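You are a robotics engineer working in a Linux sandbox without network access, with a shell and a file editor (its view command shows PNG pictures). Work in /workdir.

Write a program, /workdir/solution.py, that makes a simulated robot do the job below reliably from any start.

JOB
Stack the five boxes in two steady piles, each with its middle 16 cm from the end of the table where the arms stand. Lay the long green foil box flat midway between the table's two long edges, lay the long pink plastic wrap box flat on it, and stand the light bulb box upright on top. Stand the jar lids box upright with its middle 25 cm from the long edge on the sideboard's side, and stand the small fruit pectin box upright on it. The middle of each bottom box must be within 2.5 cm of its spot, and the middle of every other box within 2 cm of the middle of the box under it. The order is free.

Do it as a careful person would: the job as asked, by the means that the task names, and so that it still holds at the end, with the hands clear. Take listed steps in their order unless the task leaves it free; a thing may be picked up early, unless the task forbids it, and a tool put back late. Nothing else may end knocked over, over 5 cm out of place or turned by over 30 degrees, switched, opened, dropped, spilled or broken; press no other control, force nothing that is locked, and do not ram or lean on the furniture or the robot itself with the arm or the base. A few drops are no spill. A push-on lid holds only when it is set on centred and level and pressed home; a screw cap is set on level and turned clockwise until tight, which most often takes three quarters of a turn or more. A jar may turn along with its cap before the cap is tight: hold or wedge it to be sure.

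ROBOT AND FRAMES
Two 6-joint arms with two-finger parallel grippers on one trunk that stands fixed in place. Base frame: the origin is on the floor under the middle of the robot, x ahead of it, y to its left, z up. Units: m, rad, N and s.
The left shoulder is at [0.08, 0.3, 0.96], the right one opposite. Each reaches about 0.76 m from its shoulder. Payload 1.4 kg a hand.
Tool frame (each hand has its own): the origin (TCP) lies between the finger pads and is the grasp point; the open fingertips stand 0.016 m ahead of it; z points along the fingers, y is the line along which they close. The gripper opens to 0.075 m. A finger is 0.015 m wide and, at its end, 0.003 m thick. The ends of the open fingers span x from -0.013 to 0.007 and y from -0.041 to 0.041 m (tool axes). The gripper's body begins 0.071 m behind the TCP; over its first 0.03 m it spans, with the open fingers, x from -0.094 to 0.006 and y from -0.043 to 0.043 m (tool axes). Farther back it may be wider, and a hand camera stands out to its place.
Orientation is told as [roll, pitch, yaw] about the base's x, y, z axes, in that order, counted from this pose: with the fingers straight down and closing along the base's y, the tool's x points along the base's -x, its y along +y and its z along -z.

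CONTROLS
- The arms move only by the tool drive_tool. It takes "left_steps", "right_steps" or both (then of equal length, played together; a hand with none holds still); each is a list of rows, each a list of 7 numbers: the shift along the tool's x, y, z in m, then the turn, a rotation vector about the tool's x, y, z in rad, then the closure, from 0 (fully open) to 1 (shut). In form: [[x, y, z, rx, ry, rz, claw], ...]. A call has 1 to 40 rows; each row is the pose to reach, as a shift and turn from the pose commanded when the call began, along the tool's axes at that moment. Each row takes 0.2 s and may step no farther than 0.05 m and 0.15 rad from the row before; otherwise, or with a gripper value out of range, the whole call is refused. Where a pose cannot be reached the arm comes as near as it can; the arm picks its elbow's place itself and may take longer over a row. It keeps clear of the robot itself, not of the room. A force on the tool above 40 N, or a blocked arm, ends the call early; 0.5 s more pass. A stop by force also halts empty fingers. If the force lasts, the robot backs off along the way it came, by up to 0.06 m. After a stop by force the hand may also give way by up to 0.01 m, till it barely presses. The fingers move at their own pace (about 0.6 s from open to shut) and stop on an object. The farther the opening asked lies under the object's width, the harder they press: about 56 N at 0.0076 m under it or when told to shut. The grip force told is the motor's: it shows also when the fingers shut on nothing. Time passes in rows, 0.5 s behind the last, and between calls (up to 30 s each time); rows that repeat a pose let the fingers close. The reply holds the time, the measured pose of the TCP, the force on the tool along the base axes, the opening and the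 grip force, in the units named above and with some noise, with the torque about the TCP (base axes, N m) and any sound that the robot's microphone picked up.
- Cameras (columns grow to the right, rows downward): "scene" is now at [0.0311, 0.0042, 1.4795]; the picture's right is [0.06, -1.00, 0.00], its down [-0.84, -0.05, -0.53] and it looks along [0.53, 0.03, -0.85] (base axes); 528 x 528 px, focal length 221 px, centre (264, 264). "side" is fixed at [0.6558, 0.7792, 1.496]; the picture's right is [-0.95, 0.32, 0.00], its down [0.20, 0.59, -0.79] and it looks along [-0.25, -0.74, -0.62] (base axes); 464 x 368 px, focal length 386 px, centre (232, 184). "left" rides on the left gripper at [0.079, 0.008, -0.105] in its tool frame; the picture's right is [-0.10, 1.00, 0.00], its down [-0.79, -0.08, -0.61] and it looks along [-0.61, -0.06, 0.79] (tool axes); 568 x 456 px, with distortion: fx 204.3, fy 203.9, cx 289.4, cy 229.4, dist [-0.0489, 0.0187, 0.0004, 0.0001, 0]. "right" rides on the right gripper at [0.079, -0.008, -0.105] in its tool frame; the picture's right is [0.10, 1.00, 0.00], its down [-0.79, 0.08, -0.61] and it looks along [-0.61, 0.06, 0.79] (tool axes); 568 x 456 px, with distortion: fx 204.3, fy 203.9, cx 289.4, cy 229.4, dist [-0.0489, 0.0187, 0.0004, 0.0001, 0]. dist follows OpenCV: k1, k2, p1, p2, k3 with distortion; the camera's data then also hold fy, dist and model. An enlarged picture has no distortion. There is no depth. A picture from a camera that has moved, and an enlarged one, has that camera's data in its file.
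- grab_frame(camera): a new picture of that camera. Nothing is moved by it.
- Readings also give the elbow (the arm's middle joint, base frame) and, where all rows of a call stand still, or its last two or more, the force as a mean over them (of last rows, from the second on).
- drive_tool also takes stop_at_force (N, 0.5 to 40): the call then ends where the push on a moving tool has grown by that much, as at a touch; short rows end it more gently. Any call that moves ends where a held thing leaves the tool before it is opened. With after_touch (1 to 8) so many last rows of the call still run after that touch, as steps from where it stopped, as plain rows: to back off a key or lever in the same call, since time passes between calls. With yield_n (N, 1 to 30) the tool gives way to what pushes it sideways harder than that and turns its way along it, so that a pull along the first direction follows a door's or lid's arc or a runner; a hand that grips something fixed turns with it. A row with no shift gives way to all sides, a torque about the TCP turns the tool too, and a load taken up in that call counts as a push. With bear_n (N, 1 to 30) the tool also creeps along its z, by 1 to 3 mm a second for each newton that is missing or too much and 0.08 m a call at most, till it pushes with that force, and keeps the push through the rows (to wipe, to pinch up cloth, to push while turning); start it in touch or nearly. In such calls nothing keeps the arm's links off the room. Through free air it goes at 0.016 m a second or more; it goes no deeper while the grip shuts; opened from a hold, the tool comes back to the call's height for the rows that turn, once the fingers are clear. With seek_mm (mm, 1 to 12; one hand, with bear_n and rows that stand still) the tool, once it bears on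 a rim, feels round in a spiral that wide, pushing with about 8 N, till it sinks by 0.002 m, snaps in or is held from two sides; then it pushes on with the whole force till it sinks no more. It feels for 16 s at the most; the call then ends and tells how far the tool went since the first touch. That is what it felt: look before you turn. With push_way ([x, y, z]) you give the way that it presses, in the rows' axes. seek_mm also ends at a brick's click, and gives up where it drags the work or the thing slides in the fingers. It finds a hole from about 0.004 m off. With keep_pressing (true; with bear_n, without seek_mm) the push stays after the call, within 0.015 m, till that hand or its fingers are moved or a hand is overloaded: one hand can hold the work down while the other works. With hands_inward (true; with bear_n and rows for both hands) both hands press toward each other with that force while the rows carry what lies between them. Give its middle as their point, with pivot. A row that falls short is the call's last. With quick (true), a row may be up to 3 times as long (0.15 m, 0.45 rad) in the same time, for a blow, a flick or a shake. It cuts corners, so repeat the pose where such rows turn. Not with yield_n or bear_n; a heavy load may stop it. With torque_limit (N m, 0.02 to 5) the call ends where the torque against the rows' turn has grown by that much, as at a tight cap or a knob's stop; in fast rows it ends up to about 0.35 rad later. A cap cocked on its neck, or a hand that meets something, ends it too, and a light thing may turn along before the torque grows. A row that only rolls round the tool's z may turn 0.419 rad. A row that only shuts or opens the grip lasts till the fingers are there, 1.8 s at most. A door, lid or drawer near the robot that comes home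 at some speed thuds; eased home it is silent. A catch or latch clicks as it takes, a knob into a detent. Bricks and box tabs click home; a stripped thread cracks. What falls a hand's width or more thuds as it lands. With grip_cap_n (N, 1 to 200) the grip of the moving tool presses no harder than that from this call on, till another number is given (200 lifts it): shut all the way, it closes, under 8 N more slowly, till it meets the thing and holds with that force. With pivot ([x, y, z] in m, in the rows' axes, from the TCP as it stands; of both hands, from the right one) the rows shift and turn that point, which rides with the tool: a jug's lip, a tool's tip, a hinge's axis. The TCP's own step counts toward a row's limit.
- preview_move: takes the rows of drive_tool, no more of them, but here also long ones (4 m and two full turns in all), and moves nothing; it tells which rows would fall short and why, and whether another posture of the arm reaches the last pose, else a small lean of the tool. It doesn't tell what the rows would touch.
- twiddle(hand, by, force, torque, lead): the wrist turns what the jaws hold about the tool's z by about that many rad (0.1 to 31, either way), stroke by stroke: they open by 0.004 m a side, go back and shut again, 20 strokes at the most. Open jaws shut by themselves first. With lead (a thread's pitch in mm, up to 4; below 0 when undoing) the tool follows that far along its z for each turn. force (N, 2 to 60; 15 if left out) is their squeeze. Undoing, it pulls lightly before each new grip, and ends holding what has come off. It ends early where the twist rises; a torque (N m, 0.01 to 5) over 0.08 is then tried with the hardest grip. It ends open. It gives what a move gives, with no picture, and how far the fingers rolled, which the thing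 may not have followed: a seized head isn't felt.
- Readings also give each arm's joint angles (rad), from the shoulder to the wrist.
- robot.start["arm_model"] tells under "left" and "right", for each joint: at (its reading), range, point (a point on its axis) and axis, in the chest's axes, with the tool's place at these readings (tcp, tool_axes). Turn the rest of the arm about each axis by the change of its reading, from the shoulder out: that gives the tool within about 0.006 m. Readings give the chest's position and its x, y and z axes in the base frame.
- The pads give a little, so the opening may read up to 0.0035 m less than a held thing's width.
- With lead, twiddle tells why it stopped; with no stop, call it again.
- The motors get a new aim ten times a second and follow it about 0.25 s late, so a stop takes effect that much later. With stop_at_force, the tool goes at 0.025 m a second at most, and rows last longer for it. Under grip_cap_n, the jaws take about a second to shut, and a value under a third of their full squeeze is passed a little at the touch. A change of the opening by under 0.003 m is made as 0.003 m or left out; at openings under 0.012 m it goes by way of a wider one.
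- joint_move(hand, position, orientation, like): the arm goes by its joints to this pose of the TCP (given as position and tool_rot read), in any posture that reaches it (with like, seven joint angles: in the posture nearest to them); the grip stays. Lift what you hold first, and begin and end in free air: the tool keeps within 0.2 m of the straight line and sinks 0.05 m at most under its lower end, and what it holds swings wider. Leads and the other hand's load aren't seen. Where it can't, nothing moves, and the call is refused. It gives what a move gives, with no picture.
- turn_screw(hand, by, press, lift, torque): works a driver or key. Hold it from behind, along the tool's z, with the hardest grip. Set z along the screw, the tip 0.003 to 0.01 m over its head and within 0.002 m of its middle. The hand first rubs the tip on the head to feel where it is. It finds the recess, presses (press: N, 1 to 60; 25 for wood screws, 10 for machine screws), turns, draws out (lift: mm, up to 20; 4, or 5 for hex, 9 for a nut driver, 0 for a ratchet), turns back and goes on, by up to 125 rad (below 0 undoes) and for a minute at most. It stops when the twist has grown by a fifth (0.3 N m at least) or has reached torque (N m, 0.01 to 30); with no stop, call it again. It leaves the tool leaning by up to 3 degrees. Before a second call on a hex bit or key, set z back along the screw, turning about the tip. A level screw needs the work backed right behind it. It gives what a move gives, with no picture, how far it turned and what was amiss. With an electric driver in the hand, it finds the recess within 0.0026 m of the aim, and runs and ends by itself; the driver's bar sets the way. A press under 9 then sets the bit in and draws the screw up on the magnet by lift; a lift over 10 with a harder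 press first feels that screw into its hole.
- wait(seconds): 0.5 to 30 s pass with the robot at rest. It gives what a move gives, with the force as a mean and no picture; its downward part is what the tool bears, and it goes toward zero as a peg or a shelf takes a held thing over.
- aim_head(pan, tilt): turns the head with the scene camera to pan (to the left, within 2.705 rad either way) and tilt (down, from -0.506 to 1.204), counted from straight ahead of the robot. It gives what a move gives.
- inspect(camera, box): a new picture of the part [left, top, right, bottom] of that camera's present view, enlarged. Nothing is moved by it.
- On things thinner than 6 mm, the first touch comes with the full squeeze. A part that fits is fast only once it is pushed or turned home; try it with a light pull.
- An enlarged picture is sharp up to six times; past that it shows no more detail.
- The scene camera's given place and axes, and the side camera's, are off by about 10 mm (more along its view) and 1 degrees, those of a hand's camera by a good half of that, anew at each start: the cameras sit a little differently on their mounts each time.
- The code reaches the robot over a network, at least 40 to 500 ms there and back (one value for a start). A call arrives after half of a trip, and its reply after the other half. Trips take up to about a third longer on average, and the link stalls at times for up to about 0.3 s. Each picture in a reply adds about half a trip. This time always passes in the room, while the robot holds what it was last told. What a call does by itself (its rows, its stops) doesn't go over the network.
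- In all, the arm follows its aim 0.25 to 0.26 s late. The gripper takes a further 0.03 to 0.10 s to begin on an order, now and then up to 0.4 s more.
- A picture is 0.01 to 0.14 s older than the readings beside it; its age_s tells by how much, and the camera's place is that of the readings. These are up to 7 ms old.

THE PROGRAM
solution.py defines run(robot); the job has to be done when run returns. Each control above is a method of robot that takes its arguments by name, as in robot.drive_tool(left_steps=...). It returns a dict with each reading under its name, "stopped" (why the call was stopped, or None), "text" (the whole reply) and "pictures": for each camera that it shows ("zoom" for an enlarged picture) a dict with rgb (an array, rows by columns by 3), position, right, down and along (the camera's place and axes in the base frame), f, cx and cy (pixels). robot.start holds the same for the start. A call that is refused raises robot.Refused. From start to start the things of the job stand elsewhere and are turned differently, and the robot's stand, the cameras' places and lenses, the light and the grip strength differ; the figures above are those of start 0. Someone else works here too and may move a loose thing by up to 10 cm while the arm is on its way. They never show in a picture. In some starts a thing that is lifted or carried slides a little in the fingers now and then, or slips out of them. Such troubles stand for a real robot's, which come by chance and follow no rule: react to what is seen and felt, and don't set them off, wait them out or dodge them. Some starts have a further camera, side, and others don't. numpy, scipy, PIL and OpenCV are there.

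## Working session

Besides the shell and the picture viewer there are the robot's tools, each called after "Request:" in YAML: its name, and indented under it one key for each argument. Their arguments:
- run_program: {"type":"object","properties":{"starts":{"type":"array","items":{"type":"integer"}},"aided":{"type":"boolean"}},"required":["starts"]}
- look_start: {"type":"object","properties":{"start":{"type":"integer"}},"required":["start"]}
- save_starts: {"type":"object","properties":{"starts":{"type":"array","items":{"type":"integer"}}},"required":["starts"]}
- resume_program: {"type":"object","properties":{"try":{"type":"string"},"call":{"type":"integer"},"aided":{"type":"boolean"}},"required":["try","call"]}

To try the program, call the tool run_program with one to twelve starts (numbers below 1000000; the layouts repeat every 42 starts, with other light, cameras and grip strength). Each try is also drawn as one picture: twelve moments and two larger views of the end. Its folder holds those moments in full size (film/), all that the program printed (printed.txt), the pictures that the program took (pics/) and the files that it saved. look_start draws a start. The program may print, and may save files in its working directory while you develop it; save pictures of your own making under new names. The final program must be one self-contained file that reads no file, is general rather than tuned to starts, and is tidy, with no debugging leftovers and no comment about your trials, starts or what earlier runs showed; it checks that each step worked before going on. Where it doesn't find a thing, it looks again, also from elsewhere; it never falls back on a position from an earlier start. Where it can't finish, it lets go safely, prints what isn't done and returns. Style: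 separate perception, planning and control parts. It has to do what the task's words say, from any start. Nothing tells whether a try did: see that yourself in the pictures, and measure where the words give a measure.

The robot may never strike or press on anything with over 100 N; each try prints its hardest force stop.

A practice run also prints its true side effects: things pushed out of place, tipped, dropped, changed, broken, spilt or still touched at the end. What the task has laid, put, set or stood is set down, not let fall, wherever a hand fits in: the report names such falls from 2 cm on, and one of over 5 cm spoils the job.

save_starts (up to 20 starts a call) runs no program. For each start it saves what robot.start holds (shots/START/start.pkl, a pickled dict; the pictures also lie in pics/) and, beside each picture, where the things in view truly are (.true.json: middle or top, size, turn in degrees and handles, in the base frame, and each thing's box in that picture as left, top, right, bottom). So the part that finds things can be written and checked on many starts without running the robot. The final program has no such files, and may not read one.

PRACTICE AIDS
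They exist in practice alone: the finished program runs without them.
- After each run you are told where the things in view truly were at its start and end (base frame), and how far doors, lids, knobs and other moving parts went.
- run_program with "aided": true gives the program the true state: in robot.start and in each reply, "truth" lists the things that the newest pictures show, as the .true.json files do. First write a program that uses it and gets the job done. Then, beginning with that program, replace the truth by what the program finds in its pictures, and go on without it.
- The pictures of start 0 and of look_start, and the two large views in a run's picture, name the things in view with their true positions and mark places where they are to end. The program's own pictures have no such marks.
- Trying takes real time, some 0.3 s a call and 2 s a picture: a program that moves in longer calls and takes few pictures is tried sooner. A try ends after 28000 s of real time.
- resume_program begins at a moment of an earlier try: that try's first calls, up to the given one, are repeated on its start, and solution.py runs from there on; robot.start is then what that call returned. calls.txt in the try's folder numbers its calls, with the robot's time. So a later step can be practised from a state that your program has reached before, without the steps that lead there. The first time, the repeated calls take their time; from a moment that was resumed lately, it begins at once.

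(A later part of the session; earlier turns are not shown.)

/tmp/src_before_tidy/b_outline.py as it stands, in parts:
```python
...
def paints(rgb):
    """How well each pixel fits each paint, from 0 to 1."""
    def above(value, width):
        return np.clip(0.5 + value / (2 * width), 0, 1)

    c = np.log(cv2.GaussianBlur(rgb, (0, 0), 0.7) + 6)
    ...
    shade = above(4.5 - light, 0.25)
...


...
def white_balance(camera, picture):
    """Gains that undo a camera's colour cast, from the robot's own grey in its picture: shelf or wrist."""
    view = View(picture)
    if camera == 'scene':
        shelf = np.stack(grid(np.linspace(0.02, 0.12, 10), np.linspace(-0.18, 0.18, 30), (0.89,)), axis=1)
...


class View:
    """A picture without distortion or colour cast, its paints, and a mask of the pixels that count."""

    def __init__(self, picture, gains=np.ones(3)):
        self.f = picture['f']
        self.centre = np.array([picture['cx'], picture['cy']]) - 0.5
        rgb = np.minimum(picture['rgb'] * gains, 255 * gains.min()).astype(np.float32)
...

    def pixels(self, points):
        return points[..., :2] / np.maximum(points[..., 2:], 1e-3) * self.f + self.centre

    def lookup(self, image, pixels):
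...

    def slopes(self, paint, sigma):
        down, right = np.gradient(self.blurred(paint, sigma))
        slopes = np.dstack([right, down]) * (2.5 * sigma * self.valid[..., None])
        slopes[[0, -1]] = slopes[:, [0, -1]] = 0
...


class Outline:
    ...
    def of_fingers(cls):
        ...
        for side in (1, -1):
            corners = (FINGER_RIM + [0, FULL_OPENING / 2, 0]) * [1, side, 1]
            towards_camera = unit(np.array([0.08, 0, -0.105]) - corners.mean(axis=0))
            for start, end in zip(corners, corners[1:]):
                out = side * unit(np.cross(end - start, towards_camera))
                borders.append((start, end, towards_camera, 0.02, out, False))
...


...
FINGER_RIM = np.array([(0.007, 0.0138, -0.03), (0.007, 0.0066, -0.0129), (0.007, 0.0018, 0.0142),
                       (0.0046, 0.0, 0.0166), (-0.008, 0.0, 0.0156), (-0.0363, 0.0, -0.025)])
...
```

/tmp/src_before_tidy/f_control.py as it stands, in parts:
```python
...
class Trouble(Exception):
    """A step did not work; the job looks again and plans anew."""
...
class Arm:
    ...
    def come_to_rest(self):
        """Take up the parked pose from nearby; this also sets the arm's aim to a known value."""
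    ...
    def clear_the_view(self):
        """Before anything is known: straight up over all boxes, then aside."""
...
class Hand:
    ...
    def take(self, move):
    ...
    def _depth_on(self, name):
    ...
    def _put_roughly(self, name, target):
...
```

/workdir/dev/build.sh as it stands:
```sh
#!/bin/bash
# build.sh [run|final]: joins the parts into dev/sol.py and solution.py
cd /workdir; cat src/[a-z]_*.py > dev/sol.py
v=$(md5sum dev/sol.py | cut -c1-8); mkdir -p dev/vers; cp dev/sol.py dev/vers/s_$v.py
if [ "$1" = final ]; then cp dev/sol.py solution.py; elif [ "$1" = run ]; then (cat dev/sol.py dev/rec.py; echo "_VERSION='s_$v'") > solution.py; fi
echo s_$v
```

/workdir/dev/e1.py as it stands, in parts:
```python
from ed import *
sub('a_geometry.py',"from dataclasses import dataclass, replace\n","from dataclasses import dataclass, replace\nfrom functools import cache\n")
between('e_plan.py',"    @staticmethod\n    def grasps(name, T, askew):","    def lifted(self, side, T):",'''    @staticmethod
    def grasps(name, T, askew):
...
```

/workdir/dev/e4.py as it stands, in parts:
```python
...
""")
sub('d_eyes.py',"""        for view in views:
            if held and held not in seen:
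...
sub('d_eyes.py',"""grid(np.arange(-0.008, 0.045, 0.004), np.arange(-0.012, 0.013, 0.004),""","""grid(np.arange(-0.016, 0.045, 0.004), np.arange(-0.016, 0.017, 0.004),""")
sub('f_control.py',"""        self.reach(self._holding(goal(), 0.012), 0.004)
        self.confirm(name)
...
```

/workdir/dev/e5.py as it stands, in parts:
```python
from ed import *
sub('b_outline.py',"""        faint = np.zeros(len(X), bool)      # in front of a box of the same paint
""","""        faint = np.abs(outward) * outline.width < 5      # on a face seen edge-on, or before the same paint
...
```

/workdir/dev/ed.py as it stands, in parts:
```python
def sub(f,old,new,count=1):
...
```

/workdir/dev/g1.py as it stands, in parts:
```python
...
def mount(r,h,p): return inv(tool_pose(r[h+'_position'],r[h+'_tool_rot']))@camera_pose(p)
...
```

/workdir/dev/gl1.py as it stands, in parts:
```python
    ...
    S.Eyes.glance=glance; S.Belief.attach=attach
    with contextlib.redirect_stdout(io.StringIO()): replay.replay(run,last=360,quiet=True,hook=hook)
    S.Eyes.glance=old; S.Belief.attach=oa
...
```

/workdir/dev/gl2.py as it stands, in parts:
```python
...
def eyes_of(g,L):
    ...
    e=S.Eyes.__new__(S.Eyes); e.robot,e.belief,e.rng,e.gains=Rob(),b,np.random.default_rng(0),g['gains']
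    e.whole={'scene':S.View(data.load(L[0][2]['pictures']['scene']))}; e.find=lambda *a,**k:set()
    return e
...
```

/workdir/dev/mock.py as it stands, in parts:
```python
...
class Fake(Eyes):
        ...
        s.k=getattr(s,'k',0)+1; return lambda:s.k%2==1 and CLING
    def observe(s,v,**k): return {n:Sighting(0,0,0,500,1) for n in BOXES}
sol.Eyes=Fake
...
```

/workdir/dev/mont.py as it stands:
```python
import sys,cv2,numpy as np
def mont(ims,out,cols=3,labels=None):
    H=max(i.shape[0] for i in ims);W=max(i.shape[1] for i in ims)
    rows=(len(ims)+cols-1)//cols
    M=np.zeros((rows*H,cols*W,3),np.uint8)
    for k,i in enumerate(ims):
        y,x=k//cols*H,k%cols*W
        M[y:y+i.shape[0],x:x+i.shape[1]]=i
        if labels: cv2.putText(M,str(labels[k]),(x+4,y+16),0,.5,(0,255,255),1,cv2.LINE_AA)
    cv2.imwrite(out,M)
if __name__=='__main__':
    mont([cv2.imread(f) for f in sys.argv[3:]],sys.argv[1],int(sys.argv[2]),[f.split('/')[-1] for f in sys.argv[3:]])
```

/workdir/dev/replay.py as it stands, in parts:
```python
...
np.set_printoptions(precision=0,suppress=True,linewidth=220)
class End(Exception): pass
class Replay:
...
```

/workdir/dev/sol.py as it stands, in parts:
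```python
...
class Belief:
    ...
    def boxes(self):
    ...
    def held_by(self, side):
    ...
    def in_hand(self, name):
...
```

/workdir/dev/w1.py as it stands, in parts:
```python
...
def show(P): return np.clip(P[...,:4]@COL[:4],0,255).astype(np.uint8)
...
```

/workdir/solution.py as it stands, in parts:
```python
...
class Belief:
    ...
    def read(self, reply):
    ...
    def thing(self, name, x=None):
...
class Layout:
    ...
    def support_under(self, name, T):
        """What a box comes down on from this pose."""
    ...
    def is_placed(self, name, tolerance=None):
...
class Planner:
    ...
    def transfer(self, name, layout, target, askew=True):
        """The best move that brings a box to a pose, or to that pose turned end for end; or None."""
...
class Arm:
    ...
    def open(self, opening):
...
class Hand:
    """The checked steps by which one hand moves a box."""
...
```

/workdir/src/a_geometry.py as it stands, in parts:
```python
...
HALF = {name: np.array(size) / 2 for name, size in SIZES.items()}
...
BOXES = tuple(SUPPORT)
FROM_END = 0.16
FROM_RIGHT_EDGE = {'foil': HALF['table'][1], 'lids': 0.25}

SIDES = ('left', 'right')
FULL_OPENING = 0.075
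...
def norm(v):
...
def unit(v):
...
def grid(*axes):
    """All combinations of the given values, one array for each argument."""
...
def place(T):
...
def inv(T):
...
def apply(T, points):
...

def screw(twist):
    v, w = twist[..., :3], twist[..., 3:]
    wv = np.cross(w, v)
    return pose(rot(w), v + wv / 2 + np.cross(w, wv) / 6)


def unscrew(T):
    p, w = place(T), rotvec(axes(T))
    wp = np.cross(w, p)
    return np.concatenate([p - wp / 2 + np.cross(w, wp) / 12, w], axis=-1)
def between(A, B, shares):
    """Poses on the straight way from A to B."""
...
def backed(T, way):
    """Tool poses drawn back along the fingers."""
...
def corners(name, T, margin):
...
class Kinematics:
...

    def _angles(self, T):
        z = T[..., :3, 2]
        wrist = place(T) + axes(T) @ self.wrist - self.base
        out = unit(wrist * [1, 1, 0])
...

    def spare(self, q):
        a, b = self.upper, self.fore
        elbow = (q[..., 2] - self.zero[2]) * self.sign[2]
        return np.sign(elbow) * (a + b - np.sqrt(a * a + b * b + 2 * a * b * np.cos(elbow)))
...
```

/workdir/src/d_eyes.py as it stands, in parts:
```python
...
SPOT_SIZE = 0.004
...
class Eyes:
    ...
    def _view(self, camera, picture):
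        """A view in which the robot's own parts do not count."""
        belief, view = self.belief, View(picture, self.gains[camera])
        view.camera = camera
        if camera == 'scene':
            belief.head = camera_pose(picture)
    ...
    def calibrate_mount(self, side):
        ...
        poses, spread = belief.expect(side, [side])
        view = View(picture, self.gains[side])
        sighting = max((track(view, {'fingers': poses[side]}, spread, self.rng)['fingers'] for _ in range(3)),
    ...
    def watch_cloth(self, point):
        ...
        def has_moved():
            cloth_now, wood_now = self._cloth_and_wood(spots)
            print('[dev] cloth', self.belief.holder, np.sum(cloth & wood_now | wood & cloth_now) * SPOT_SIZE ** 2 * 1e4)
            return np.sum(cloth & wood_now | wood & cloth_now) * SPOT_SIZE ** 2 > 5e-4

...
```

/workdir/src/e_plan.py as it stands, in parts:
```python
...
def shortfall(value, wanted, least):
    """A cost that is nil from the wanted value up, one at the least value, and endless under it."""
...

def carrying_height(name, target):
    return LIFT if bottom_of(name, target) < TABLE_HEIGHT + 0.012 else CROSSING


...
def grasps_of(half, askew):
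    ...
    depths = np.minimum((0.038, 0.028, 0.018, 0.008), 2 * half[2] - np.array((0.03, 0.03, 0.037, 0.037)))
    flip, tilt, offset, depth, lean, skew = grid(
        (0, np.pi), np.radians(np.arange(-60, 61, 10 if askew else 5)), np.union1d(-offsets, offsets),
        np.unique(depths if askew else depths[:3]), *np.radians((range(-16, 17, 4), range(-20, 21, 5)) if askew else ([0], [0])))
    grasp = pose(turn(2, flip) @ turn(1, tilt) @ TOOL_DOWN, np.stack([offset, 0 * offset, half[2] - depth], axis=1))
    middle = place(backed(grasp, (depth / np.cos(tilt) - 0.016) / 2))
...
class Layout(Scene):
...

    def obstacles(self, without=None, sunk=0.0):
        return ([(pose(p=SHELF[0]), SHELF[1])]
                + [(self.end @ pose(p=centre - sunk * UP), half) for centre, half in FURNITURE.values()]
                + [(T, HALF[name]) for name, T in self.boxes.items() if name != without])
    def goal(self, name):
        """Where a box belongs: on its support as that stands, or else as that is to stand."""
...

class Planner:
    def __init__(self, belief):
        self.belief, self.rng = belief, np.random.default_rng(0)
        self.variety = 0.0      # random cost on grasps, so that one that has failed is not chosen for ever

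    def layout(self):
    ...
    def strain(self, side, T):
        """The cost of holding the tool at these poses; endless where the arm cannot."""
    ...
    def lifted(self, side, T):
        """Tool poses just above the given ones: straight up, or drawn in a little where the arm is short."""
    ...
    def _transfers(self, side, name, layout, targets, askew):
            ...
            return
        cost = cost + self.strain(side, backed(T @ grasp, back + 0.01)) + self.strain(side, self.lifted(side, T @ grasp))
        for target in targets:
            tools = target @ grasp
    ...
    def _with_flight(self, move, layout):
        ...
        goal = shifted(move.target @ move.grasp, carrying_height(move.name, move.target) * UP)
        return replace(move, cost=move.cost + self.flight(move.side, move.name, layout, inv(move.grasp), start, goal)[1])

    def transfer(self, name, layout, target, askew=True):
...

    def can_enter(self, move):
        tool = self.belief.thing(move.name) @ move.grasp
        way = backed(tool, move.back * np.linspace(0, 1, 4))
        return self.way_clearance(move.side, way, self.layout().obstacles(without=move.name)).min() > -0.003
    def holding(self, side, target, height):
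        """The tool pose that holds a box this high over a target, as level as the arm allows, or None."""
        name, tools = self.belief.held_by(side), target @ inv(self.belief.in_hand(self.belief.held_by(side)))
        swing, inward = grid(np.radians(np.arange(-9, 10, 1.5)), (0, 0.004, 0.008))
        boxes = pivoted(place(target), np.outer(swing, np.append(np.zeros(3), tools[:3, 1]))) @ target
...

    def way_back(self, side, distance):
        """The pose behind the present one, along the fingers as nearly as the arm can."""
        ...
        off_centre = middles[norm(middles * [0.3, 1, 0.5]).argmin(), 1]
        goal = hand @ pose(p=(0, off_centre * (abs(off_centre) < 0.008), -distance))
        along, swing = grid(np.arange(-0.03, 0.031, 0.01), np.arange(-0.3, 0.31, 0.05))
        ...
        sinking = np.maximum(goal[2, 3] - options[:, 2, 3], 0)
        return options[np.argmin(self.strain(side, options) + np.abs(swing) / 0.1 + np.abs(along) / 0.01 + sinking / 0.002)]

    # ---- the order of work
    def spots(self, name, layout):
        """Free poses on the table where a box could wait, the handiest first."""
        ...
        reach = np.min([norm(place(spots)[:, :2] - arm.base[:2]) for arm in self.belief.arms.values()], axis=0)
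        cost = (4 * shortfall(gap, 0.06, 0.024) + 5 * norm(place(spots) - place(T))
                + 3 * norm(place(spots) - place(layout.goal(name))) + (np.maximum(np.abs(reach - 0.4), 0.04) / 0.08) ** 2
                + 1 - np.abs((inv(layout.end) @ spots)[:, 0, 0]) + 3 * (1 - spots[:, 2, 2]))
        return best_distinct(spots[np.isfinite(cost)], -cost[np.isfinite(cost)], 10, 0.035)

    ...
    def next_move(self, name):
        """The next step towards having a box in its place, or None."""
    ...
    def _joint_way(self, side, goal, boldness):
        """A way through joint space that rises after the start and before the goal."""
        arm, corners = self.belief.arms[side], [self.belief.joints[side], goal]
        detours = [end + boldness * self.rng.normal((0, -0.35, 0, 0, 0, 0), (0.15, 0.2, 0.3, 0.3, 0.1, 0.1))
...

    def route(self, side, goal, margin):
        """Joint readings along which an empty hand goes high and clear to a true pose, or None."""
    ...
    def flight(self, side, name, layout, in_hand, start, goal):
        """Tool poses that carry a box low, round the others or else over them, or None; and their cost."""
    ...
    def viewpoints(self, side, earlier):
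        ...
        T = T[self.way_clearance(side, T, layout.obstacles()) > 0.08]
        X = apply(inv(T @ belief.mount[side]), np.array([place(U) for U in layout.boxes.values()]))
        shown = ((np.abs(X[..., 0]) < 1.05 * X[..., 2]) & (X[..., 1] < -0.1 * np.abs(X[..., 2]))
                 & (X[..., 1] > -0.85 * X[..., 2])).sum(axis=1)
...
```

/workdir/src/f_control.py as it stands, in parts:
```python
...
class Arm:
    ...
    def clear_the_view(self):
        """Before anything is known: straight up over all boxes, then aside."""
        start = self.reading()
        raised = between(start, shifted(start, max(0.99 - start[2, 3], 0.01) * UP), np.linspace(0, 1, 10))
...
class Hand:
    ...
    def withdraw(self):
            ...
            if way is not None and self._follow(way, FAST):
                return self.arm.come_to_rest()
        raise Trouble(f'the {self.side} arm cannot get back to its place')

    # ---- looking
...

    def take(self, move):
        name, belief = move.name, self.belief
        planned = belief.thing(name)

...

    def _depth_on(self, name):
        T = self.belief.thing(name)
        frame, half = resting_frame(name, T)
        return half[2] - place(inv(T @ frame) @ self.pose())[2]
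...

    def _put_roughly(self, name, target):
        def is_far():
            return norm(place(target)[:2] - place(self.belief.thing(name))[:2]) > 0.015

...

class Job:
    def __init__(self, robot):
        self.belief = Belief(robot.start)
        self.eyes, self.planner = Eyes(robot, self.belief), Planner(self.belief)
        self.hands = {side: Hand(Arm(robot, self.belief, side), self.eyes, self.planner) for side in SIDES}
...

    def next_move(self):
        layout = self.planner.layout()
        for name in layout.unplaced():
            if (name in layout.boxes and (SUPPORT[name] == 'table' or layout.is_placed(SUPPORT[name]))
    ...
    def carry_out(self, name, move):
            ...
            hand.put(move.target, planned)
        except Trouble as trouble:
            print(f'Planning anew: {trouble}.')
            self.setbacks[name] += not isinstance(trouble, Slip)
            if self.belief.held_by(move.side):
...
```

```bash
cd /workdir/dev; export OMP_NUM_THREADS=1 OPENBLAS_NUM_THREADS=1; sed -i 's/Sighting(0,0,0,500,1)/Sighting(0,0,0,500,500,1)/' mock.py; cat > /tmp/e.py <<'E'
from ed import *
# geometry
sub('a_geometry.py',"""FROM_END = 0.16
FROM_RIGHT_EDGE = {'foil': HALF['table'][1], 'lids': 0.25}
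""","""FROM_END = 0.16
FROM_RIGHT_EDGE = {'foil': HALF['table'][1], 'lids': 0.25}      # the sideboard is on the robot's right
""")
sub('a_geometry.py',"""def screw(twist):
""","""def screw(twist):
    \"\"\"The motion of a small twist.\"\"\"
""")
sub('a_geometry.py',"""def unscrew(T):
""","""def unscrew(T):
    \"\"\"The twist of a small motion.\"\"\"
""")
sub('a_geometry.py',"""    def _angles(self, T):
""","""    def _angles(self, T):
        \"\"\"Geometric angles of the joints with the elbow up, and the length of arm to spare.\"\"\"
""")
sub('a_geometry.py',"""    def spare(self, q):
""","""    def spare(self, q):
        \"\"\"By how much the arm is short of being stretched out.\"\"\"
""")
# outline
sub('b_outline.py',"""            corners = (FINGER_RIM + [0, FULL_OPENING / 2, 0]) * [1, side, 1]
            towards_camera = unit(np.array([0.08, 0, -0.105]) - corners.mean(axis=0))
            for start, end in zip(corners, corners[1:]):
""","""            rim = (FINGER_RIM + [0, FULL_OPENING / 2, 0]) * [1, side, 1]
            towards_camera = unit(np.array([0.08, 0, -0.105]) - rim.mean(axis=0))
            for start, end in zip(rim, rim[1:]):
""")
sub('b_outline.py',"""    \"\"\"How well each pixel fits each paint, from 0 to 1.\"\"\"
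""","""    \"\"\"How well each pixel fits each paint, from 0 to 1, by the logarithms of red and blue over green.\"\"\"
""")
sub('b_outline.py',"""    def pixels(self, points):
""","""    def pixels(self, points):
        \"\"\"Where points in the camera's frame show.\"\"\"
""")
sub('b_outline.py',"""    def slopes(self, paint, sigma):
""","""    def slopes(self, paint, sigma):
        \"\"\"The gradient of a paint, of length one on a sharp border.\"\"\"
""")
sub('b_outline.py',"""    def __init__(self, picture, gains=np.ones(3)):
        self.f = picture['f']
""","""    def __init__(self, camera, picture, gains=np.ones(3)):
        self.camera, self.f = camera, picture['f']
""")
sub('b_outline.py',"    view = View(picture)\n","    view = View(camera, picture)\n")
sub('d_eyes.py',"""        belief, view = self.belief, View(picture, self.gains[camera])
        view.camera = camera
""","""        belief, view = self.belief, View(camera, picture, self.gains[camera])
""")
sub('d_eyes.py',"View(picture, self.gains[side])","View(side, picture, self.gains[side])")
# eyes
sub('d_eyes.py',"""            print('[dev] cloth', self.belief.holder, np.sum(cloth & wood_now | wood & cloth_now) * SPOT_SIZE ** 2 * 1e4)
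""","")
# plan
sub('e_plan.py',"""    flip, tilt, offset, depth, lean, skew = grid(
        (0, np.pi), np.radians(np.arange(-60, 61, 10 if askew else 5)), np.union1d(-offsets, offsets),
        np.unique(depths if askew else depths[:3]), *np.radians((range(-16, 17, 4), range(-20, 21, 5)) if askew else ([0], [0])))
""","""    leans, skews = np.radians((range(-16, 17, 4), range(-20, 21, 5)) if askew else ([0], [0]))
    flip, tilt, offset, depth, lean, skew = grid(
        (0, np.pi), np.radians(np.arange(-60, 61, 10 if askew else 5)), np.union1d(-offsets, offsets),
        np.unique(depths if askew else depths[:3]), leans, skews)
""")
sub('e_plan.py',"""        cost = cost + self.strain(side, backed(T @ grasp, back + 0.01)) + self.strain(side, self.lifted(side, T @ grasp))
""","""        cost += self.strain(side, backed(T @ grasp, back + 0.01)) + self.strain(side, self.lifted(side, T @ grasp))
""")
sub('e_plan.py',"""        return replace(move, cost=move.cost + self.flight(move.side, move.name, layout, inv(move.grasp), start, goal)[1])
""","""        _, cost = self.flight(move.side, move.name, layout, inv(move.grasp), start, goal)
        return replace(move, cost=move.cost + cost)
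""")
sub('e_plan.py',"""    def way_back(self, side, distance):""","""    def way_back(self, side, way):""")
sub('e_plan.py',"""(abs(off_centre) < 0.008), -distance))""","""(abs(off_centre) < 0.008), -way))""")
sub('e_plan.py',"""        return options[np.argmin(self.strain(side, options) + np.abs(swing) / 0.1 + np.abs(along) / 0.01 + sinking / 0.002)]
""","""        cost = self.strain(side, options) + np.abs(swing) / 0.1 + np.abs(along) / 0.01 + sinking / 0.002
        return options[cost.argmin()]
""")
sub('e_plan.py',"""        cost = (4 * shortfall(gap, 0.06, 0.024) + 5 * norm(place(spots) - place(T))
                + 3 * norm(place(spots) - place(layout.goal(name))) + (np.maximum(np.abs(reach - 0.4), 0.04) / 0.08) ** 2
                + 1 - np.abs((inv(layout.end) @ spots)[:, 0, 0]) + 3 * (1 - spots[:, 2, 2]))
""","""        way = 5 * norm(place(spots) - place(T)) + 3 * norm(place(spots) - place(layout.goal(name)))
        crookedness = 1 - np.abs((inv(layout.end) @ spots)[:, 0, 0]) + 3 * (1 - spots[:, 2, 2])
        cost = 4 * shortfall(gap, 0.06, 0.024) + way + (np.maximum(np.abs(reach - 0.4), 0.04) / 0.08) ** 2 + crookedness
""")
between('e_plan.py',"        arm, corners = self.belief.arms[side]","    def route(","""        arm, stops = self.belief.arms[side], [self.belief.joints[side], goal]
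        detours = [end + boldness * self.rng.normal((0, -0.35, 0, 0, 0, 0), (0.15, 0.2, 0.3, 0.3, 0.1, 0.1))
                   for end in stops]
        stops[1:1] = [np.clip(q, arm.range[:, 0] + 0.2, arm.range[:, 1] - 0.08)
                      for q in detours if boldness and self.rng.random() < 0.7]
        legs = [np.linspace(a, b, int(norm(b - a) / 0.06) + 2)[1:] for a, b in zip(stops, stops[1:])]
        return np.vstack([stops[0], *legs])

""")
sub('e_plan.py',"""        X = apply(inv(T @ belief.mount[side]), np.array([place(U) for U in layout.boxes.values()]))
""","""        sights = np.array([place(layout.boxes.get(name, layout.goal(name))) for name in BOXES])
        X = apply(inv(T @ belief.mount[side]), sights)
""")
sub('e_plan.py',"""class Planner:
    def __init__""","""class Planner:
    \"\"\"Chooses moves, grasps and ways from the belief; it moves nothing.\"\"\"

    def __init__""")
sub('e_plan.py',"""def carrying_height(name, target):
""","""def carrying_height(name, target):
    \"\"\"How high over its target a box is brought in.\"\"\"
""")
sub('e_plan.py',"""    def obstacles(self, without=None, sunk=0.0):
""","""    def obstacles(self, without=None, sunk=0.0):
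        \"\"\"Poses and half sizes of what the robot must keep clear of; the furniture may be sunk a little.\"\"\"
""")
sub('e_plan.py',"""    def can_enter(self, move):
""","""    def can_enter(self, move):
        \"\"\"Whether the fingers still have room round the box.\"\"\"
""")
sub('e_plan.py',"""        name, tools = self.belief.held_by(side), target @ inv(self.belief.in_hand(self.belief.held_by(side)))
""","""        name = self.belief.held_by(side)
        tools = target @ inv(self.belief.in_hand(name))
""")
# control
sub('f_control.py',"""                return self.arm.come_to_rest()
        raise Trouble(f'the {self.side} arm cannot get back to its place')
""","""                return self.arm.come_to_rest()
        return self.arm.clear_the_view()
""")
sub('f_control.py',"""        \"\"\"Before anything is known: straight up over all boxes, then aside.\"\"\"
""","""        \"\"\"Park without a plan: straight up over all boxes, then aside.\"\"\"
""")
sub('f_control.py',"""class Job:
    def __init__""","""class Job:
    \"\"\"Looks, plans one move, makes it, and so on until both piles stand or nothing more can be done.\"\"\"

    def __init__""")
sub('f_control.py',"""    def next_move(self):
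""","""    def next_move(self):
        \"\"\"The first box that can be brought nearer to its place and the move for that, or None.\"\"\"
""")
sub('f_control.py',"""leave the hand empty and parked.\"\"\"""","""leave the hand empty and parked, and look again.\"\"\"""")
sub('f_control.py',"""    except Trouble as trouble:
        print(f'Giving up: {trouble}.')
""","""    except Exception as trouble:      # whatever it was, no box may stay in a hand
        print(f'Giving up: {trouble}.')
""")
sub('f_control.py',"""    def take(self, move):
""","""    def take(self, move):
        \"\"\"Come down on a box, looking at it from two heights and again with the fingers round it, and grip it.\"\"\"
""")
sub('f_control.py',"""    def _depth_on(self, name):
""","""    def _depth_on(self, name):
        \"\"\"How far below the box's top the fingers hold it.\"\"\"
""")
sub('f_control.py',"""    def _put_roughly(self, name, target):
""","""    def _put_roughly(self, name, target):
        \"\"\"Set a box down near a pose, by touch.\"\"\"
""")
E
PYTHONPATH=. python3 /tmp/e.py; sed -i "s/S.View(data.load/S.View('scene',data.load/" gl2.py; ./build.sh; awk 'length>120 {print FILENAME":"FNR": "length}' ../src/*.py; python3 unused.py; python3 mock.py 3 7 26 2>&1 | tail; sed -n 20,60p ../src/d_eyes.py
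```

```text
s_de4a7cd6
unused run
3 Both piles stand.
    wL0 fR5 wL1 lR1 pR1 bL2 sim 336s calls 127 cpu 7s {'UNREACH': -0.5} h [32, 90, 26, 130, 140]
7 Both piles stand.
    wL0 fL3 wL1 lR2 pR2 bL2 sim 336s calls 127 cpu 6s {} h [34, 90, 25, 129, 139]
26 Both piles stand.
    wL1 fR2 wL1 lR1 pR1 bL10 bL2 sim 362s calls 138 cpu 10s {'UNREACH': -1.5} h [33, 89, 27, 129, 139]
        self.whole = {}     # each camera's latest whole picture

    # ---- pictures

    def _view(self, camera, picture):
        """A view in which the robot's own parts do not count."""
        belief, view = self.belief, View(camera, picture, self.gains[camera])
        if camera == 'scene':
            belief.head = camera_pose(picture)
            parts, extra = belief.robot_parts('left') + belief.robot_parts('right'), 0.006
        else:
            belief.read_tool(camera, camera_pose(picture) @ inv(belief.mount[camera]))
            rack = apply(belief.hand(camera), RACK), np.full(len(RACK), 0.004)
            parts, extra = belief.robot_parts(camera)[:3] + [rack], 0.0015
        into_camera = inv(belief.camera(camera))
        for centres, radii in parts:
            view.cover(apply(into_camera, centres), radii + extra)
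        return view

    def snapshot(self, camera):
        self.whole[camera] = self._view(camera, self.robot.grab_frame(camera=camera)['pictures'][camera])
        return self.whole[camera]

    def close_up(self, points, camera='scene'):
        """An enlarged part of a camera's picture that holds these points."""
        pixels = self.whole[camera].pixels(apply(inv(self.belief.camera(camera)), points))
        size = self.whole[camera].valid.shape[::-1]
        half = np.clip(np.ptp(pixels, axis=0).max() / 2 + 10, min(size) / 12, min(size) / 2)
        middle = np.clip((pixels.min(axis=0) + pixels.max(axis=0)) / 2, half, size - half)
        box = [int(v) for v in (*(middle - half), *(middle + half))]
        return self._view(camera, self.robot.inspect(camera=camera, box=box)['pictures']['zoom'])

    def close_up_of(self, *names, margin=0.02):
        return self.close_up(np.vstack([corners(name, self.belief.thing(name), margin) for name in names]))

    def overview(self, right=-0.52, left=0.52):
        """The near part of the table, or a strip of it."""
        x, y, z = grid((-0.03 - HALF['table'][0], 0.6 - HALF['table'][0]), (right, left), (0, 0.12))
        return self.close_up(apply(self.belief.thing('table'), np.stack([x, y, z], axis=1)))

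    # ---- following what is known
```

```bash
cd /workdir/dev; ./build.sh run; cat >> ../solution.py <<'E'

# ---- fault injection for a test of the recovery paths ----
_done=set()
_td=Hand._touch_down
def _touch(h,tool,beyond=0.012):
    n=h.belief.held_by(h.side); r=_td(h,tool,beyond)
    on=h.planner.layout().support_under(n,h.belief.thing(n))
    if n in('pectin','wrap') and on!='table' and n not in _done: _done.add(n); raise Trouble('injected fault')
    if n=='bulbs' and on!='table' and n not in _done: _done.add(n); raise RuntimeError('injected crash')
    return r
Hand._touch_down=_touch
_co=Planner.correction
def _corr(p,name):
    L=p.layout()
    if L.is_placed(name) and name in('foil','pectin') and name+'c' not in _done:
        _done.add(name+'c'); m=p.transfer(name,L,L.goal(name),askew=False); print('injected correction',name,m and (m.side,round(m.cost,1))); return m
    return _co(p,name)
Planner.correction=_corr
E
python3 -c "import ast;ast.parse(open('/workdir/solution.py').read())"
```

```text
s_de4a7cd6
```

Request:
run_program:
  starts: [77,83,84,68]
  aided: true

```text
start 77: the program ran to its end; ended at 800 s after 403 calls; force stops 0; side effects: none; picture: runs/025_start77/film.png
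truly, at the start (base frame, m): box of aluminum foil middle [0.585, -0.034, 0.785], turned 90.0 degrees; box of plastic wrap middle [0.533, 0.161, 0.785], turned 90.0 degrees; box of light bulbs middle [0.509, 0.416, 0.817], turned 90.0 degrees; box of jar lids middle [0.376, -0.228, 0.805], turned 90.0 degrees; box of fruit pectin middle [0.33, -0.353, 0.81], turned 180.0 degrees; woven placemat middle [0.769, -0.25, 0.762], its own corners [[0.984, -0.408, 0.763], [0.987, -0.107, 0.763], [0.564, -0.099, 0.762], [0.561, -0.399, 0.763]], 100% lying open; woven placemat middle [0.769, 0.35, 0.762], its own corners [[0.984, 0.192, 0.762], [0.987, 0.492, 0.762], [0.564, 0.501, 0.762], [0.561, 0.201, 0.764]], 100% lying open
truly, at the end (base frame, m): box of aluminum foil middle [0.46, 0.051, 0.785], turned 90.0 degrees; box of plastic wrap middle [0.461, 0.05, 0.835], turned 90.0 degrees; box of light bulbs middle [0.507, 0.416, 0.817], turned 90.0 degrees; box of jar lids middle [0.459, -0.181, 0.805], turned 0.0 degrees; box of fruit pectin middle [0.459, -0.182, 0.9], turned 180.0 degrees
injected correction foil ('left', np.float64(0.0))
Planning anew: injected fault.
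Planning anew: injected fault.
injected correction pectin ('right', np.float64(0.1))
Giving up: injected crash.
Not in place: bulbs.
[dev] real 766s cpu 93s sim 799s calls 403 pics 185

start 83: the program ran to its end; ended at 789 s after 466 calls; force stops 0; side effects: none; picture: runs/025_start83/film.png
truly, at the start (base frame, m): box of aluminum foil middle [0.519, -0.025, 0.785], turned 90.0 degrees; dining table top [1.25, 0.1, 0.76], turned 90.0 degrees; box of plastic wrap middle [0.612, 0.099, 0.785], turned 90.0 degrees; box of light bulbs middle [0.583, 0.455, 0.817], turned 90.0 degrees; box of jar lids middle [0.541, -0.193, 0.805], turned 90.0 degrees; box of fruit pectin middle [0.43, -0.29, 0.81], turned 180.0 degrees
truly, at the end (base frame, m): box of aluminum foil middle [0.562, 0.1, 0.785], turned 90.0 degrees; box of plastic wrap middle [0.564, 0.097, 0.835], turned 90.0 degrees; box of light bulbs middle [0.505, 0.405, 0.817], turned -1.0 degrees; box of jar lids middle [0.56, -0.13, 0.805], turned 0.0 degrees; box of fruit pectin middle [0.572, -0.126, 0.9], turned 180.0 degrees
injected correction foil ('left', np.float64(0.3))
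Planning anew: injected fault.
Planning anew: injected fault.
injected correction pectin ('right', np.float64(0.5))
Giving up: injected crash.
Not in place: bulbs.
[dev] real 799s cpu 118s sim 789s calls 466 pics 207

start 84: the program ran to its end; ended at 658 s after 405 calls; force stops 0; side effects: none; picture: runs/025_start84/film.png
truly, at the start (base frame, m): box of aluminum foil middle [0.558, -0.115, 0.787], turned 90.0 degrees; box of plastic wrap middle [0.628, 0.208, 0.785], turned 90.0 degrees; box of light bulbs middle [0.514, 0.392, 0.817], turned 90.0 degrees; box of jar lids middle [0.483, -0.262, 0.805], turned 90.0 degrees; box of fruit pectin middle [0.554, -0.229, 0.81], turned 180.0 degrees
truly, at the end (base frame, m): box of aluminum foil middle [0.559, 0.1, 0.785], turned 90.0 degrees; box of plastic wrap middle [0.559, 0.1, 0.835], turned 90.0 degrees; box of light bulbs middle [0.513, 0.392, 0.817], turned 90.0 degrees; box of jar lids middle [0.566, -0.127, 0.805], turned 0.0 degrees; box of fruit pectin middle [0.574, -0.125, 0.9], turned -180.0 degrees
injected correction foil ('left', np.float64(0.3))
Planning anew: injected fault.
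Planning anew: injected fault.
injected correction pectin ('right', np.float64(0.6))
Giving up: injected crash.
Not in place: bulbs.
[dev] real 688s cpu 99s sim 658s calls 405 pics 177

start 68: the program ran to its end; ended at 897 s after 523 calls; force stops 0; side effects: none; picture: runs/025_start68/film.png
truly, at the start (base frame, m): box of aluminum foil middle [0.652, -0.098, 0.788], turned 94.0 degrees; box of plastic wrap middle [0.581, 0.049, 0.785], turned 90.0 degrees; box of light bulbs middle [0.609, 0.371, 0.817], turned 90.0 degrees; box of jar lids middle [0.524, -0.308, 0.805], turned 90.0 degrees; box of fruit pectin middle [0.442, -0.245, 0.81], turned 180.0 degrees
truly, at the end (base frame, m): box of aluminum foil middle [0.559, 0.05, 0.785], turned 90.0 degrees; box of plastic wrap middle [0.558, 0.051, 0.835], turned 90.0 degrees; box of light bulbs middle [0.58, 0.369, 0.817], turned 59.0 degrees; box of jar lids middle [0.556, -0.18, 0.805], turned 180.0 degrees; box of fruit pectin middle [0.552, -0.182, 0.9], turned -180.0 degrees
injected correction foil ('left', np.float64(0.4))
Planning anew: injected fault.
Planning anew: the lids box has slid too far in the fingers.
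Planning anew: injected fault.
injected correction pectin ('right', np.float64(0.3))
Planning anew: the pectin box has slid too far in the fingers.
Planning anew: the bulbs box slipped out of the fingers.
Planning anew: the bulbs box has slid too far in the fingers.
Giving up: injected crash.
Not in place: bulbs.
[dev] real 837s cpu 106s sim 896s calls 523 pics 231
```

```bash
cd /workdir/dev; export OMP_NUM_THREADS=1 OPENBLAS_NUM_THREADS=1; (cat vers/s_de4a7cd6.py; sed -n '/fault injection/,$p' ../solution.py) > vers/s_inj.py; ./build.sh run; (python3 replay.py 025_start83 270 395 -m s_inj > /tmp/a.txt 2>&1 & python3 replay.py 025_start84 240 365 -m s_inj > /tmp/b.txt 2>&1 & wait); cut -c1-190 /tmp/a.txt | tail -62
```

```text
s_de4a7cd6
276 r f154/99 w235/95 l541/92 p*258/100[-4.  4. -1.]t1/0
276 s l568/100 p*140/100[-4.  4. -1.]t1/0
279 r f261/100 w438/96 l308/100 p*204/96[-4.  4. -2.]t1/0
279 s f76/25[-4.  3. -2.]t1/0 w177/74 l415/98 p*55/98[-4.  4. -2.]t1/0
282 r f242/94 w408/96 l311/94 p*173/100[-4.  4. -2.]t0/1
286 feel miss [-0.  1.  4.] 0.4deg F [7. 2. 4.] gap 0.3
Planning anew: injected fault.
291 r f254/92 w426/96 l338/100 p*178/99[-4.  4. -3.]t1/0
291 s w71/63 l441/98 p*53/94[-4.  4. -3.]t1/0
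294 r f124/83 w193/100 l347/86 p*252/100[-5.  3. -2.]t1/1
294 s l234/100 p*289/100[-4.  4. -2.]t1/1
296 feel miss [1. 1. 3.] 0.3deg F [0. 0. 4.] gap 2.5
301 r f122/89 w166/100 l292/86 p314/77
305 s t867/77 b309/93 f50/46[-4.  3. -2.]t1/0 w172/95 l207/98 p227/98
306 s f431/70 w842/94
307 s l228/100 p820/100
== 307 pectin right tilt 25 off 0 open 58 cost 1.3 from [ 430. -286.  807.] to [ 554. -126.  898.]
311 r f172/91 w320/72 l277/67 p295/100
314 r f155/92 w295/95 l275/76 p347/100
314 s l447/100 p364/100
315 feel miss [1. 0. 1.] 0.3deg F [-4.  1.  0.]
316 r f113/85 w173/85 l281/81 p316/99
321 r f116/82 w189/100 l378/79 p*284/99[-5.  3. -3.]t0/0
321 s l303/100 p*303/100[-5.  4. -3.]t0/0
324 r f157/99 w250/100 l522/72 p*282/100[-4.  4. -3.]t1/1
324 s l573/100 p*143/100[-4.  3. -3.]t1/1
327 r f251/98 w414/96 l315/100 p*247/97[-4.  4. -3.]t0/0
327 s f76/23[-4.  3. -2.]t1/0 w177/73 l419/98 p*58/96[-4.  4. -3.]t1/0
330 r f243/98 w405/96 l318/100 p*212/99[-4.  3. -2.]t0/1
331 feel miss [1. 1. 4.] 0.4deg F [6. 3. 2.] gap -0.1
335 r f250/100 w392/87 l351/100 p*152/98[-4.  4. -3.]t1/0
335 s w86/63 l392/100
338 r f241/99 w391/87 l352/88 p207/89
343 s t864/72 b309/95 f51/40[-4.  3. -2.]t1/0 w170/97 l168/98 p169/83
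344 s f431/87 w842/94
345 s l626/100 p610/100
injected correction pectin ('right', np.float64(0.5))
== 345 pectin right tilt 25 off 0 open 58 cost 0.5 from [ 554. -126.  897.] to [ 555. -126.  898.]
350 r f210/93 w500/93 l230/79 p210/95
353 r f249/92 w486/99 l246/94 p268/97
353 s w80/48[-5.  3. -3.]t0/0 l463/100 p183/99
355 feel miss [-0.  0. -1.] 0.3deg F [-6. -3. -2.]
356 r f246/100 w396/95 l322/100 p222/93
361 r f258/92 w408/92 l282/100 p*215/93[ -6.   3. -10.]t9/0
361 s w70/62 l441/100 p*55/57[ -8.   3. -10.]t8/0
364 r f238/92 w421/96 l299/100 p*226/86[ -6.   3. -10.]t1/8
364 s f75/25[-4.  3. -2.]t1/0 w158/63 l394/98 p*71/87[ -6.   3. -10.]t1/8
367 r f241/100 w395/96 l331/100 p*204/91[ -7.   4. -10.]t1/9
369 feel miss [-1.  2.  2.] 0.3deg F [2. 1. 1.] gap -1.9
374 r f232/99 w377/93 l377/97 p*167/90[ -4.   4. -13.]t2/6
374 s f57/39[-4.  3. -2.]t1/0 w96/53[-5.  3. -3.]t0/0 l368/100
377 r f230/92 w381/92 l384/97 p123/100
382 s t867/74 b309/93 f51/45[-4.  3. -2.]t1/0 w167/100 l165/92 p168/91
383 s f432/76 w841/96
384 s l586/100 p601/97
== 384 bulbs left tilt 40 off 0 open 75 cost 5.9 from [577. 459. 815.] to [484. 404. 818.]
388 l b596/90
391 l b685/90
391 s b415/98
393 feel miss [-1.  1.  0.] 0.3deg F [-2. -1.  1.]
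394 l b623/54[-6.  4. -2.]t1/0
Giving up: .
```

```bash
cd /workdir/dev; export OMP_NUM_THREADS=1 OPENBLAS_NUM_THREADS=1; sed -i 's/class End(Exception)/class End(BaseException)/' replay.py; sed -i 's/last=360/last=480/' gl1.py; for r in ../runs/025_*; do echo s_inj > $r/sol_used.txt; done; (python3 gl1.py 025_start83; python3 gl1.py 025_start77) & (python3 gl1.py 025_start84;  python3 gl1.py 025_start68) & wait; python3 gl6.py 025_83:360; cut -c1-190 /tmp/b.txt | sed -n '/injected correction pectin/,$p' | head -24; python3 gl4.py 025_83:360:h 025_83:363:h 025_83:367 025_83:373:h
```

```text
025_start84 41
025_start83 50
025_start68 44
025_start77 43
025_83:360 360 pectin (array([ 0., -1.,  0.]), np.float64(0.8156856886753717), 0)
   right tight [-0. -1. -0.] 1 -> [-3. -2. -1.] 1 221 0.72
   scene tight [-0. -1. -0.] 1 -> [ 0. -2.  0.] 1 52 0.61
   right loose [-0. -1. -0.] 1 -> [-2. -2. -6.] 7 234 0.8
   scene loose [-2. -2. -6.] 7 -> [-1.  3. -8.] 5 68 0.4
   right loose [ -4.  -1. -15.] 20 -> [ -5.  -2. -16.] 21 263 0.71
   scene loose [ -5.  -2. -16.] 21 -> [ -8.   2. -20.] 21 59 0.73
   right loose [  0.  -1. -19.] 17 -> [ -3.  -2. -22.] 15 289 0.84
   scene loose [ -3.  -2. -22.] 15 -> [ -5.   2. -24.] 17 62 0.68
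   right loose [-12.  -2. -16.] 25 -> [-10.  -1. -19.] 28 221 0.48
   right loose [-7. -1. -8.] 14 -> [-10.  -4.  -8.] 14 219 0.59
   right loose [  8.  -1. -19.] 17 -> [ -2.  -2. -23.] 16 289 0.87
   right tight [-2. -2. -6.] 7 -> [-1. -2. -8.] 10 244 0.92
   scene tight [-2. -2. -6.] 7 -> [-2. -2. -6.] 5 58 0.77
   right tight [-1.  3. -8.] 5 -> [-0. -1. -8.] 9 224 0.94
   scene tight [-1.  3. -8.] 5 -> [-1.  3. -7.] 5 68 0.4
   right tight [ -5.  -2. -16.] 21 -> [ -4.  -2. -17.] 21 262 0.73
   scene tight [ -5.  -2. -16.] 21 -> [ -8.   1. -20.] 21 58 0.52
   scene loose [-0. -1. -0.] 1 -> [ 1.  3. -1.] 4 64 0.54
   scene loose [-20.  -2.  -7.] 17 -> [-18.   2.  -7.] 19 63 0.78
   right loose [-18.   2.  -7.] 19 -> [-10.  -2.  -9.] 15 261 0.48
   scene loose [ -4.  -1. -19.] 17 -> [ -7.  -1. -20.] 20 55 0.75
   right loose [ -7.  -1. -20.] 20 -> [ -5.  -1. -17.] 21 268 0.74
   scene loose [  1.  -1. -20.] 11 -> [ -5.  -2. -24.] 13 62 0.6
   scene loose [-15.  -2.  -8.] 11 -> [-16.   1.  -9.] 13 69 0.79
   right loose [-16.   1.  -9.] 13 -> [-3. -1. -8.] 10 247 0.82
   scene loose [ -5.  -2. -24.] 2 -> [ -6.  -1. -25.] 3 80 0.64
   right tight [-18.   2.  -7.] 19 -> [-11.  -2.  -8.] 14 255 0.4
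   scene tight [-18.   2.  -7.] 19 -> [-18.   2.  -7.] 19 63 0.81
   right tight [-10.  -2.  -9.] 15 -> [ -9.  -2. -10.] 16 260 0.55
   scene tight [-10.  -2.  -9.] 15 -> [-13.  -0. -12.] 16 63 0.67
   right tight [ -5.  -1. -17.] 21 -> [ -4.  -1. -17.] 21 270 0.74
   scene tight [ -5.  -1. -17.] 21 -> [ -8.  -0. -20.] 22 48 0.68
   right tight [-16.   1.  -9.] 13 -> [-7. -2. -7.] 10 248 0.55
   scene tight [-16.   1.  -9.] 13 -> [-16.   1.  -9.] 13 73 0.74
   right tight [-3. -1. -8.] 10 -> [-1. -1. -9.] 10 245 0.92
   scene tight [-3. -1. -8.] 10 -> [-2. -2. -8.] 8 55 0.61
  before observe (array([-2., -2., -6.]), np.float64(6.67588465056301), 0)
  after right 215 0.93 (array([-2., -1., -8.]), np.float64(8.587683601959125), 0)
  before observe (array([-2., -1., -8.]), np.float64(8.587683601959125), 0)
  after scene 50 0.81 (array([-2., -1., -7.]), np.float64(8.330909462798916), 0)
injected correction pectin ('right', np.float64(0.6))
== 319 pectin right tilt 30 off 0 open 58 cost 0.6 from [ 576. -132.  898.] to [ 577. -131.  898.]
324 r f211/93 w484/93 l235/90 p197/98
328 r f229/93 w479/99 l260/100 p271/98
328 s l481/100 p175/100
332 feel miss [-0.  0.  4.] 0.2deg F [-5. -2.  1.]
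333 r f245/92 w376/91 l352/93 p266/94
338 r f246/92 w403/92 l304/100 p*252/96[12. -4. -8.]t6/0
338 s l450/100 p*63/84[10. -4. -8.]t6/0
341 r f219/92 w400/95 l275/100 p*263/82[10. -3. -8.]t1/6
341 s f86/33[ 9. -4. -1.]t1/0 w128/87 l398/100 p*82/93[ 9. -4. -8.]t0/6
343 r f236/92 w375/95 l315/100 p*231/90[ 9. -3. -7.]t0/7
344 feel miss [-0. -1.  3.] 0.3deg F [3. 2. 5.] gap -0.6
349 r f226/92 w353/91 l356/100 p*192/92[ 12.  -3. -10.]t2/3
349 s l391/100
352 r f223/92 w353/95 l373/100 p201/99
357 s t922/80 b328/90 f43/76 w167/100 l178/98 p168/94
358 s f384/86 w881/96
359 s l810/100 p762/99
== 359 bulbs left tilt 30 off 0 open 75 cost 2.3 from [519. 388. 816.] to [567.  97. 915.]
363 l b582/98
Giving up: .
```

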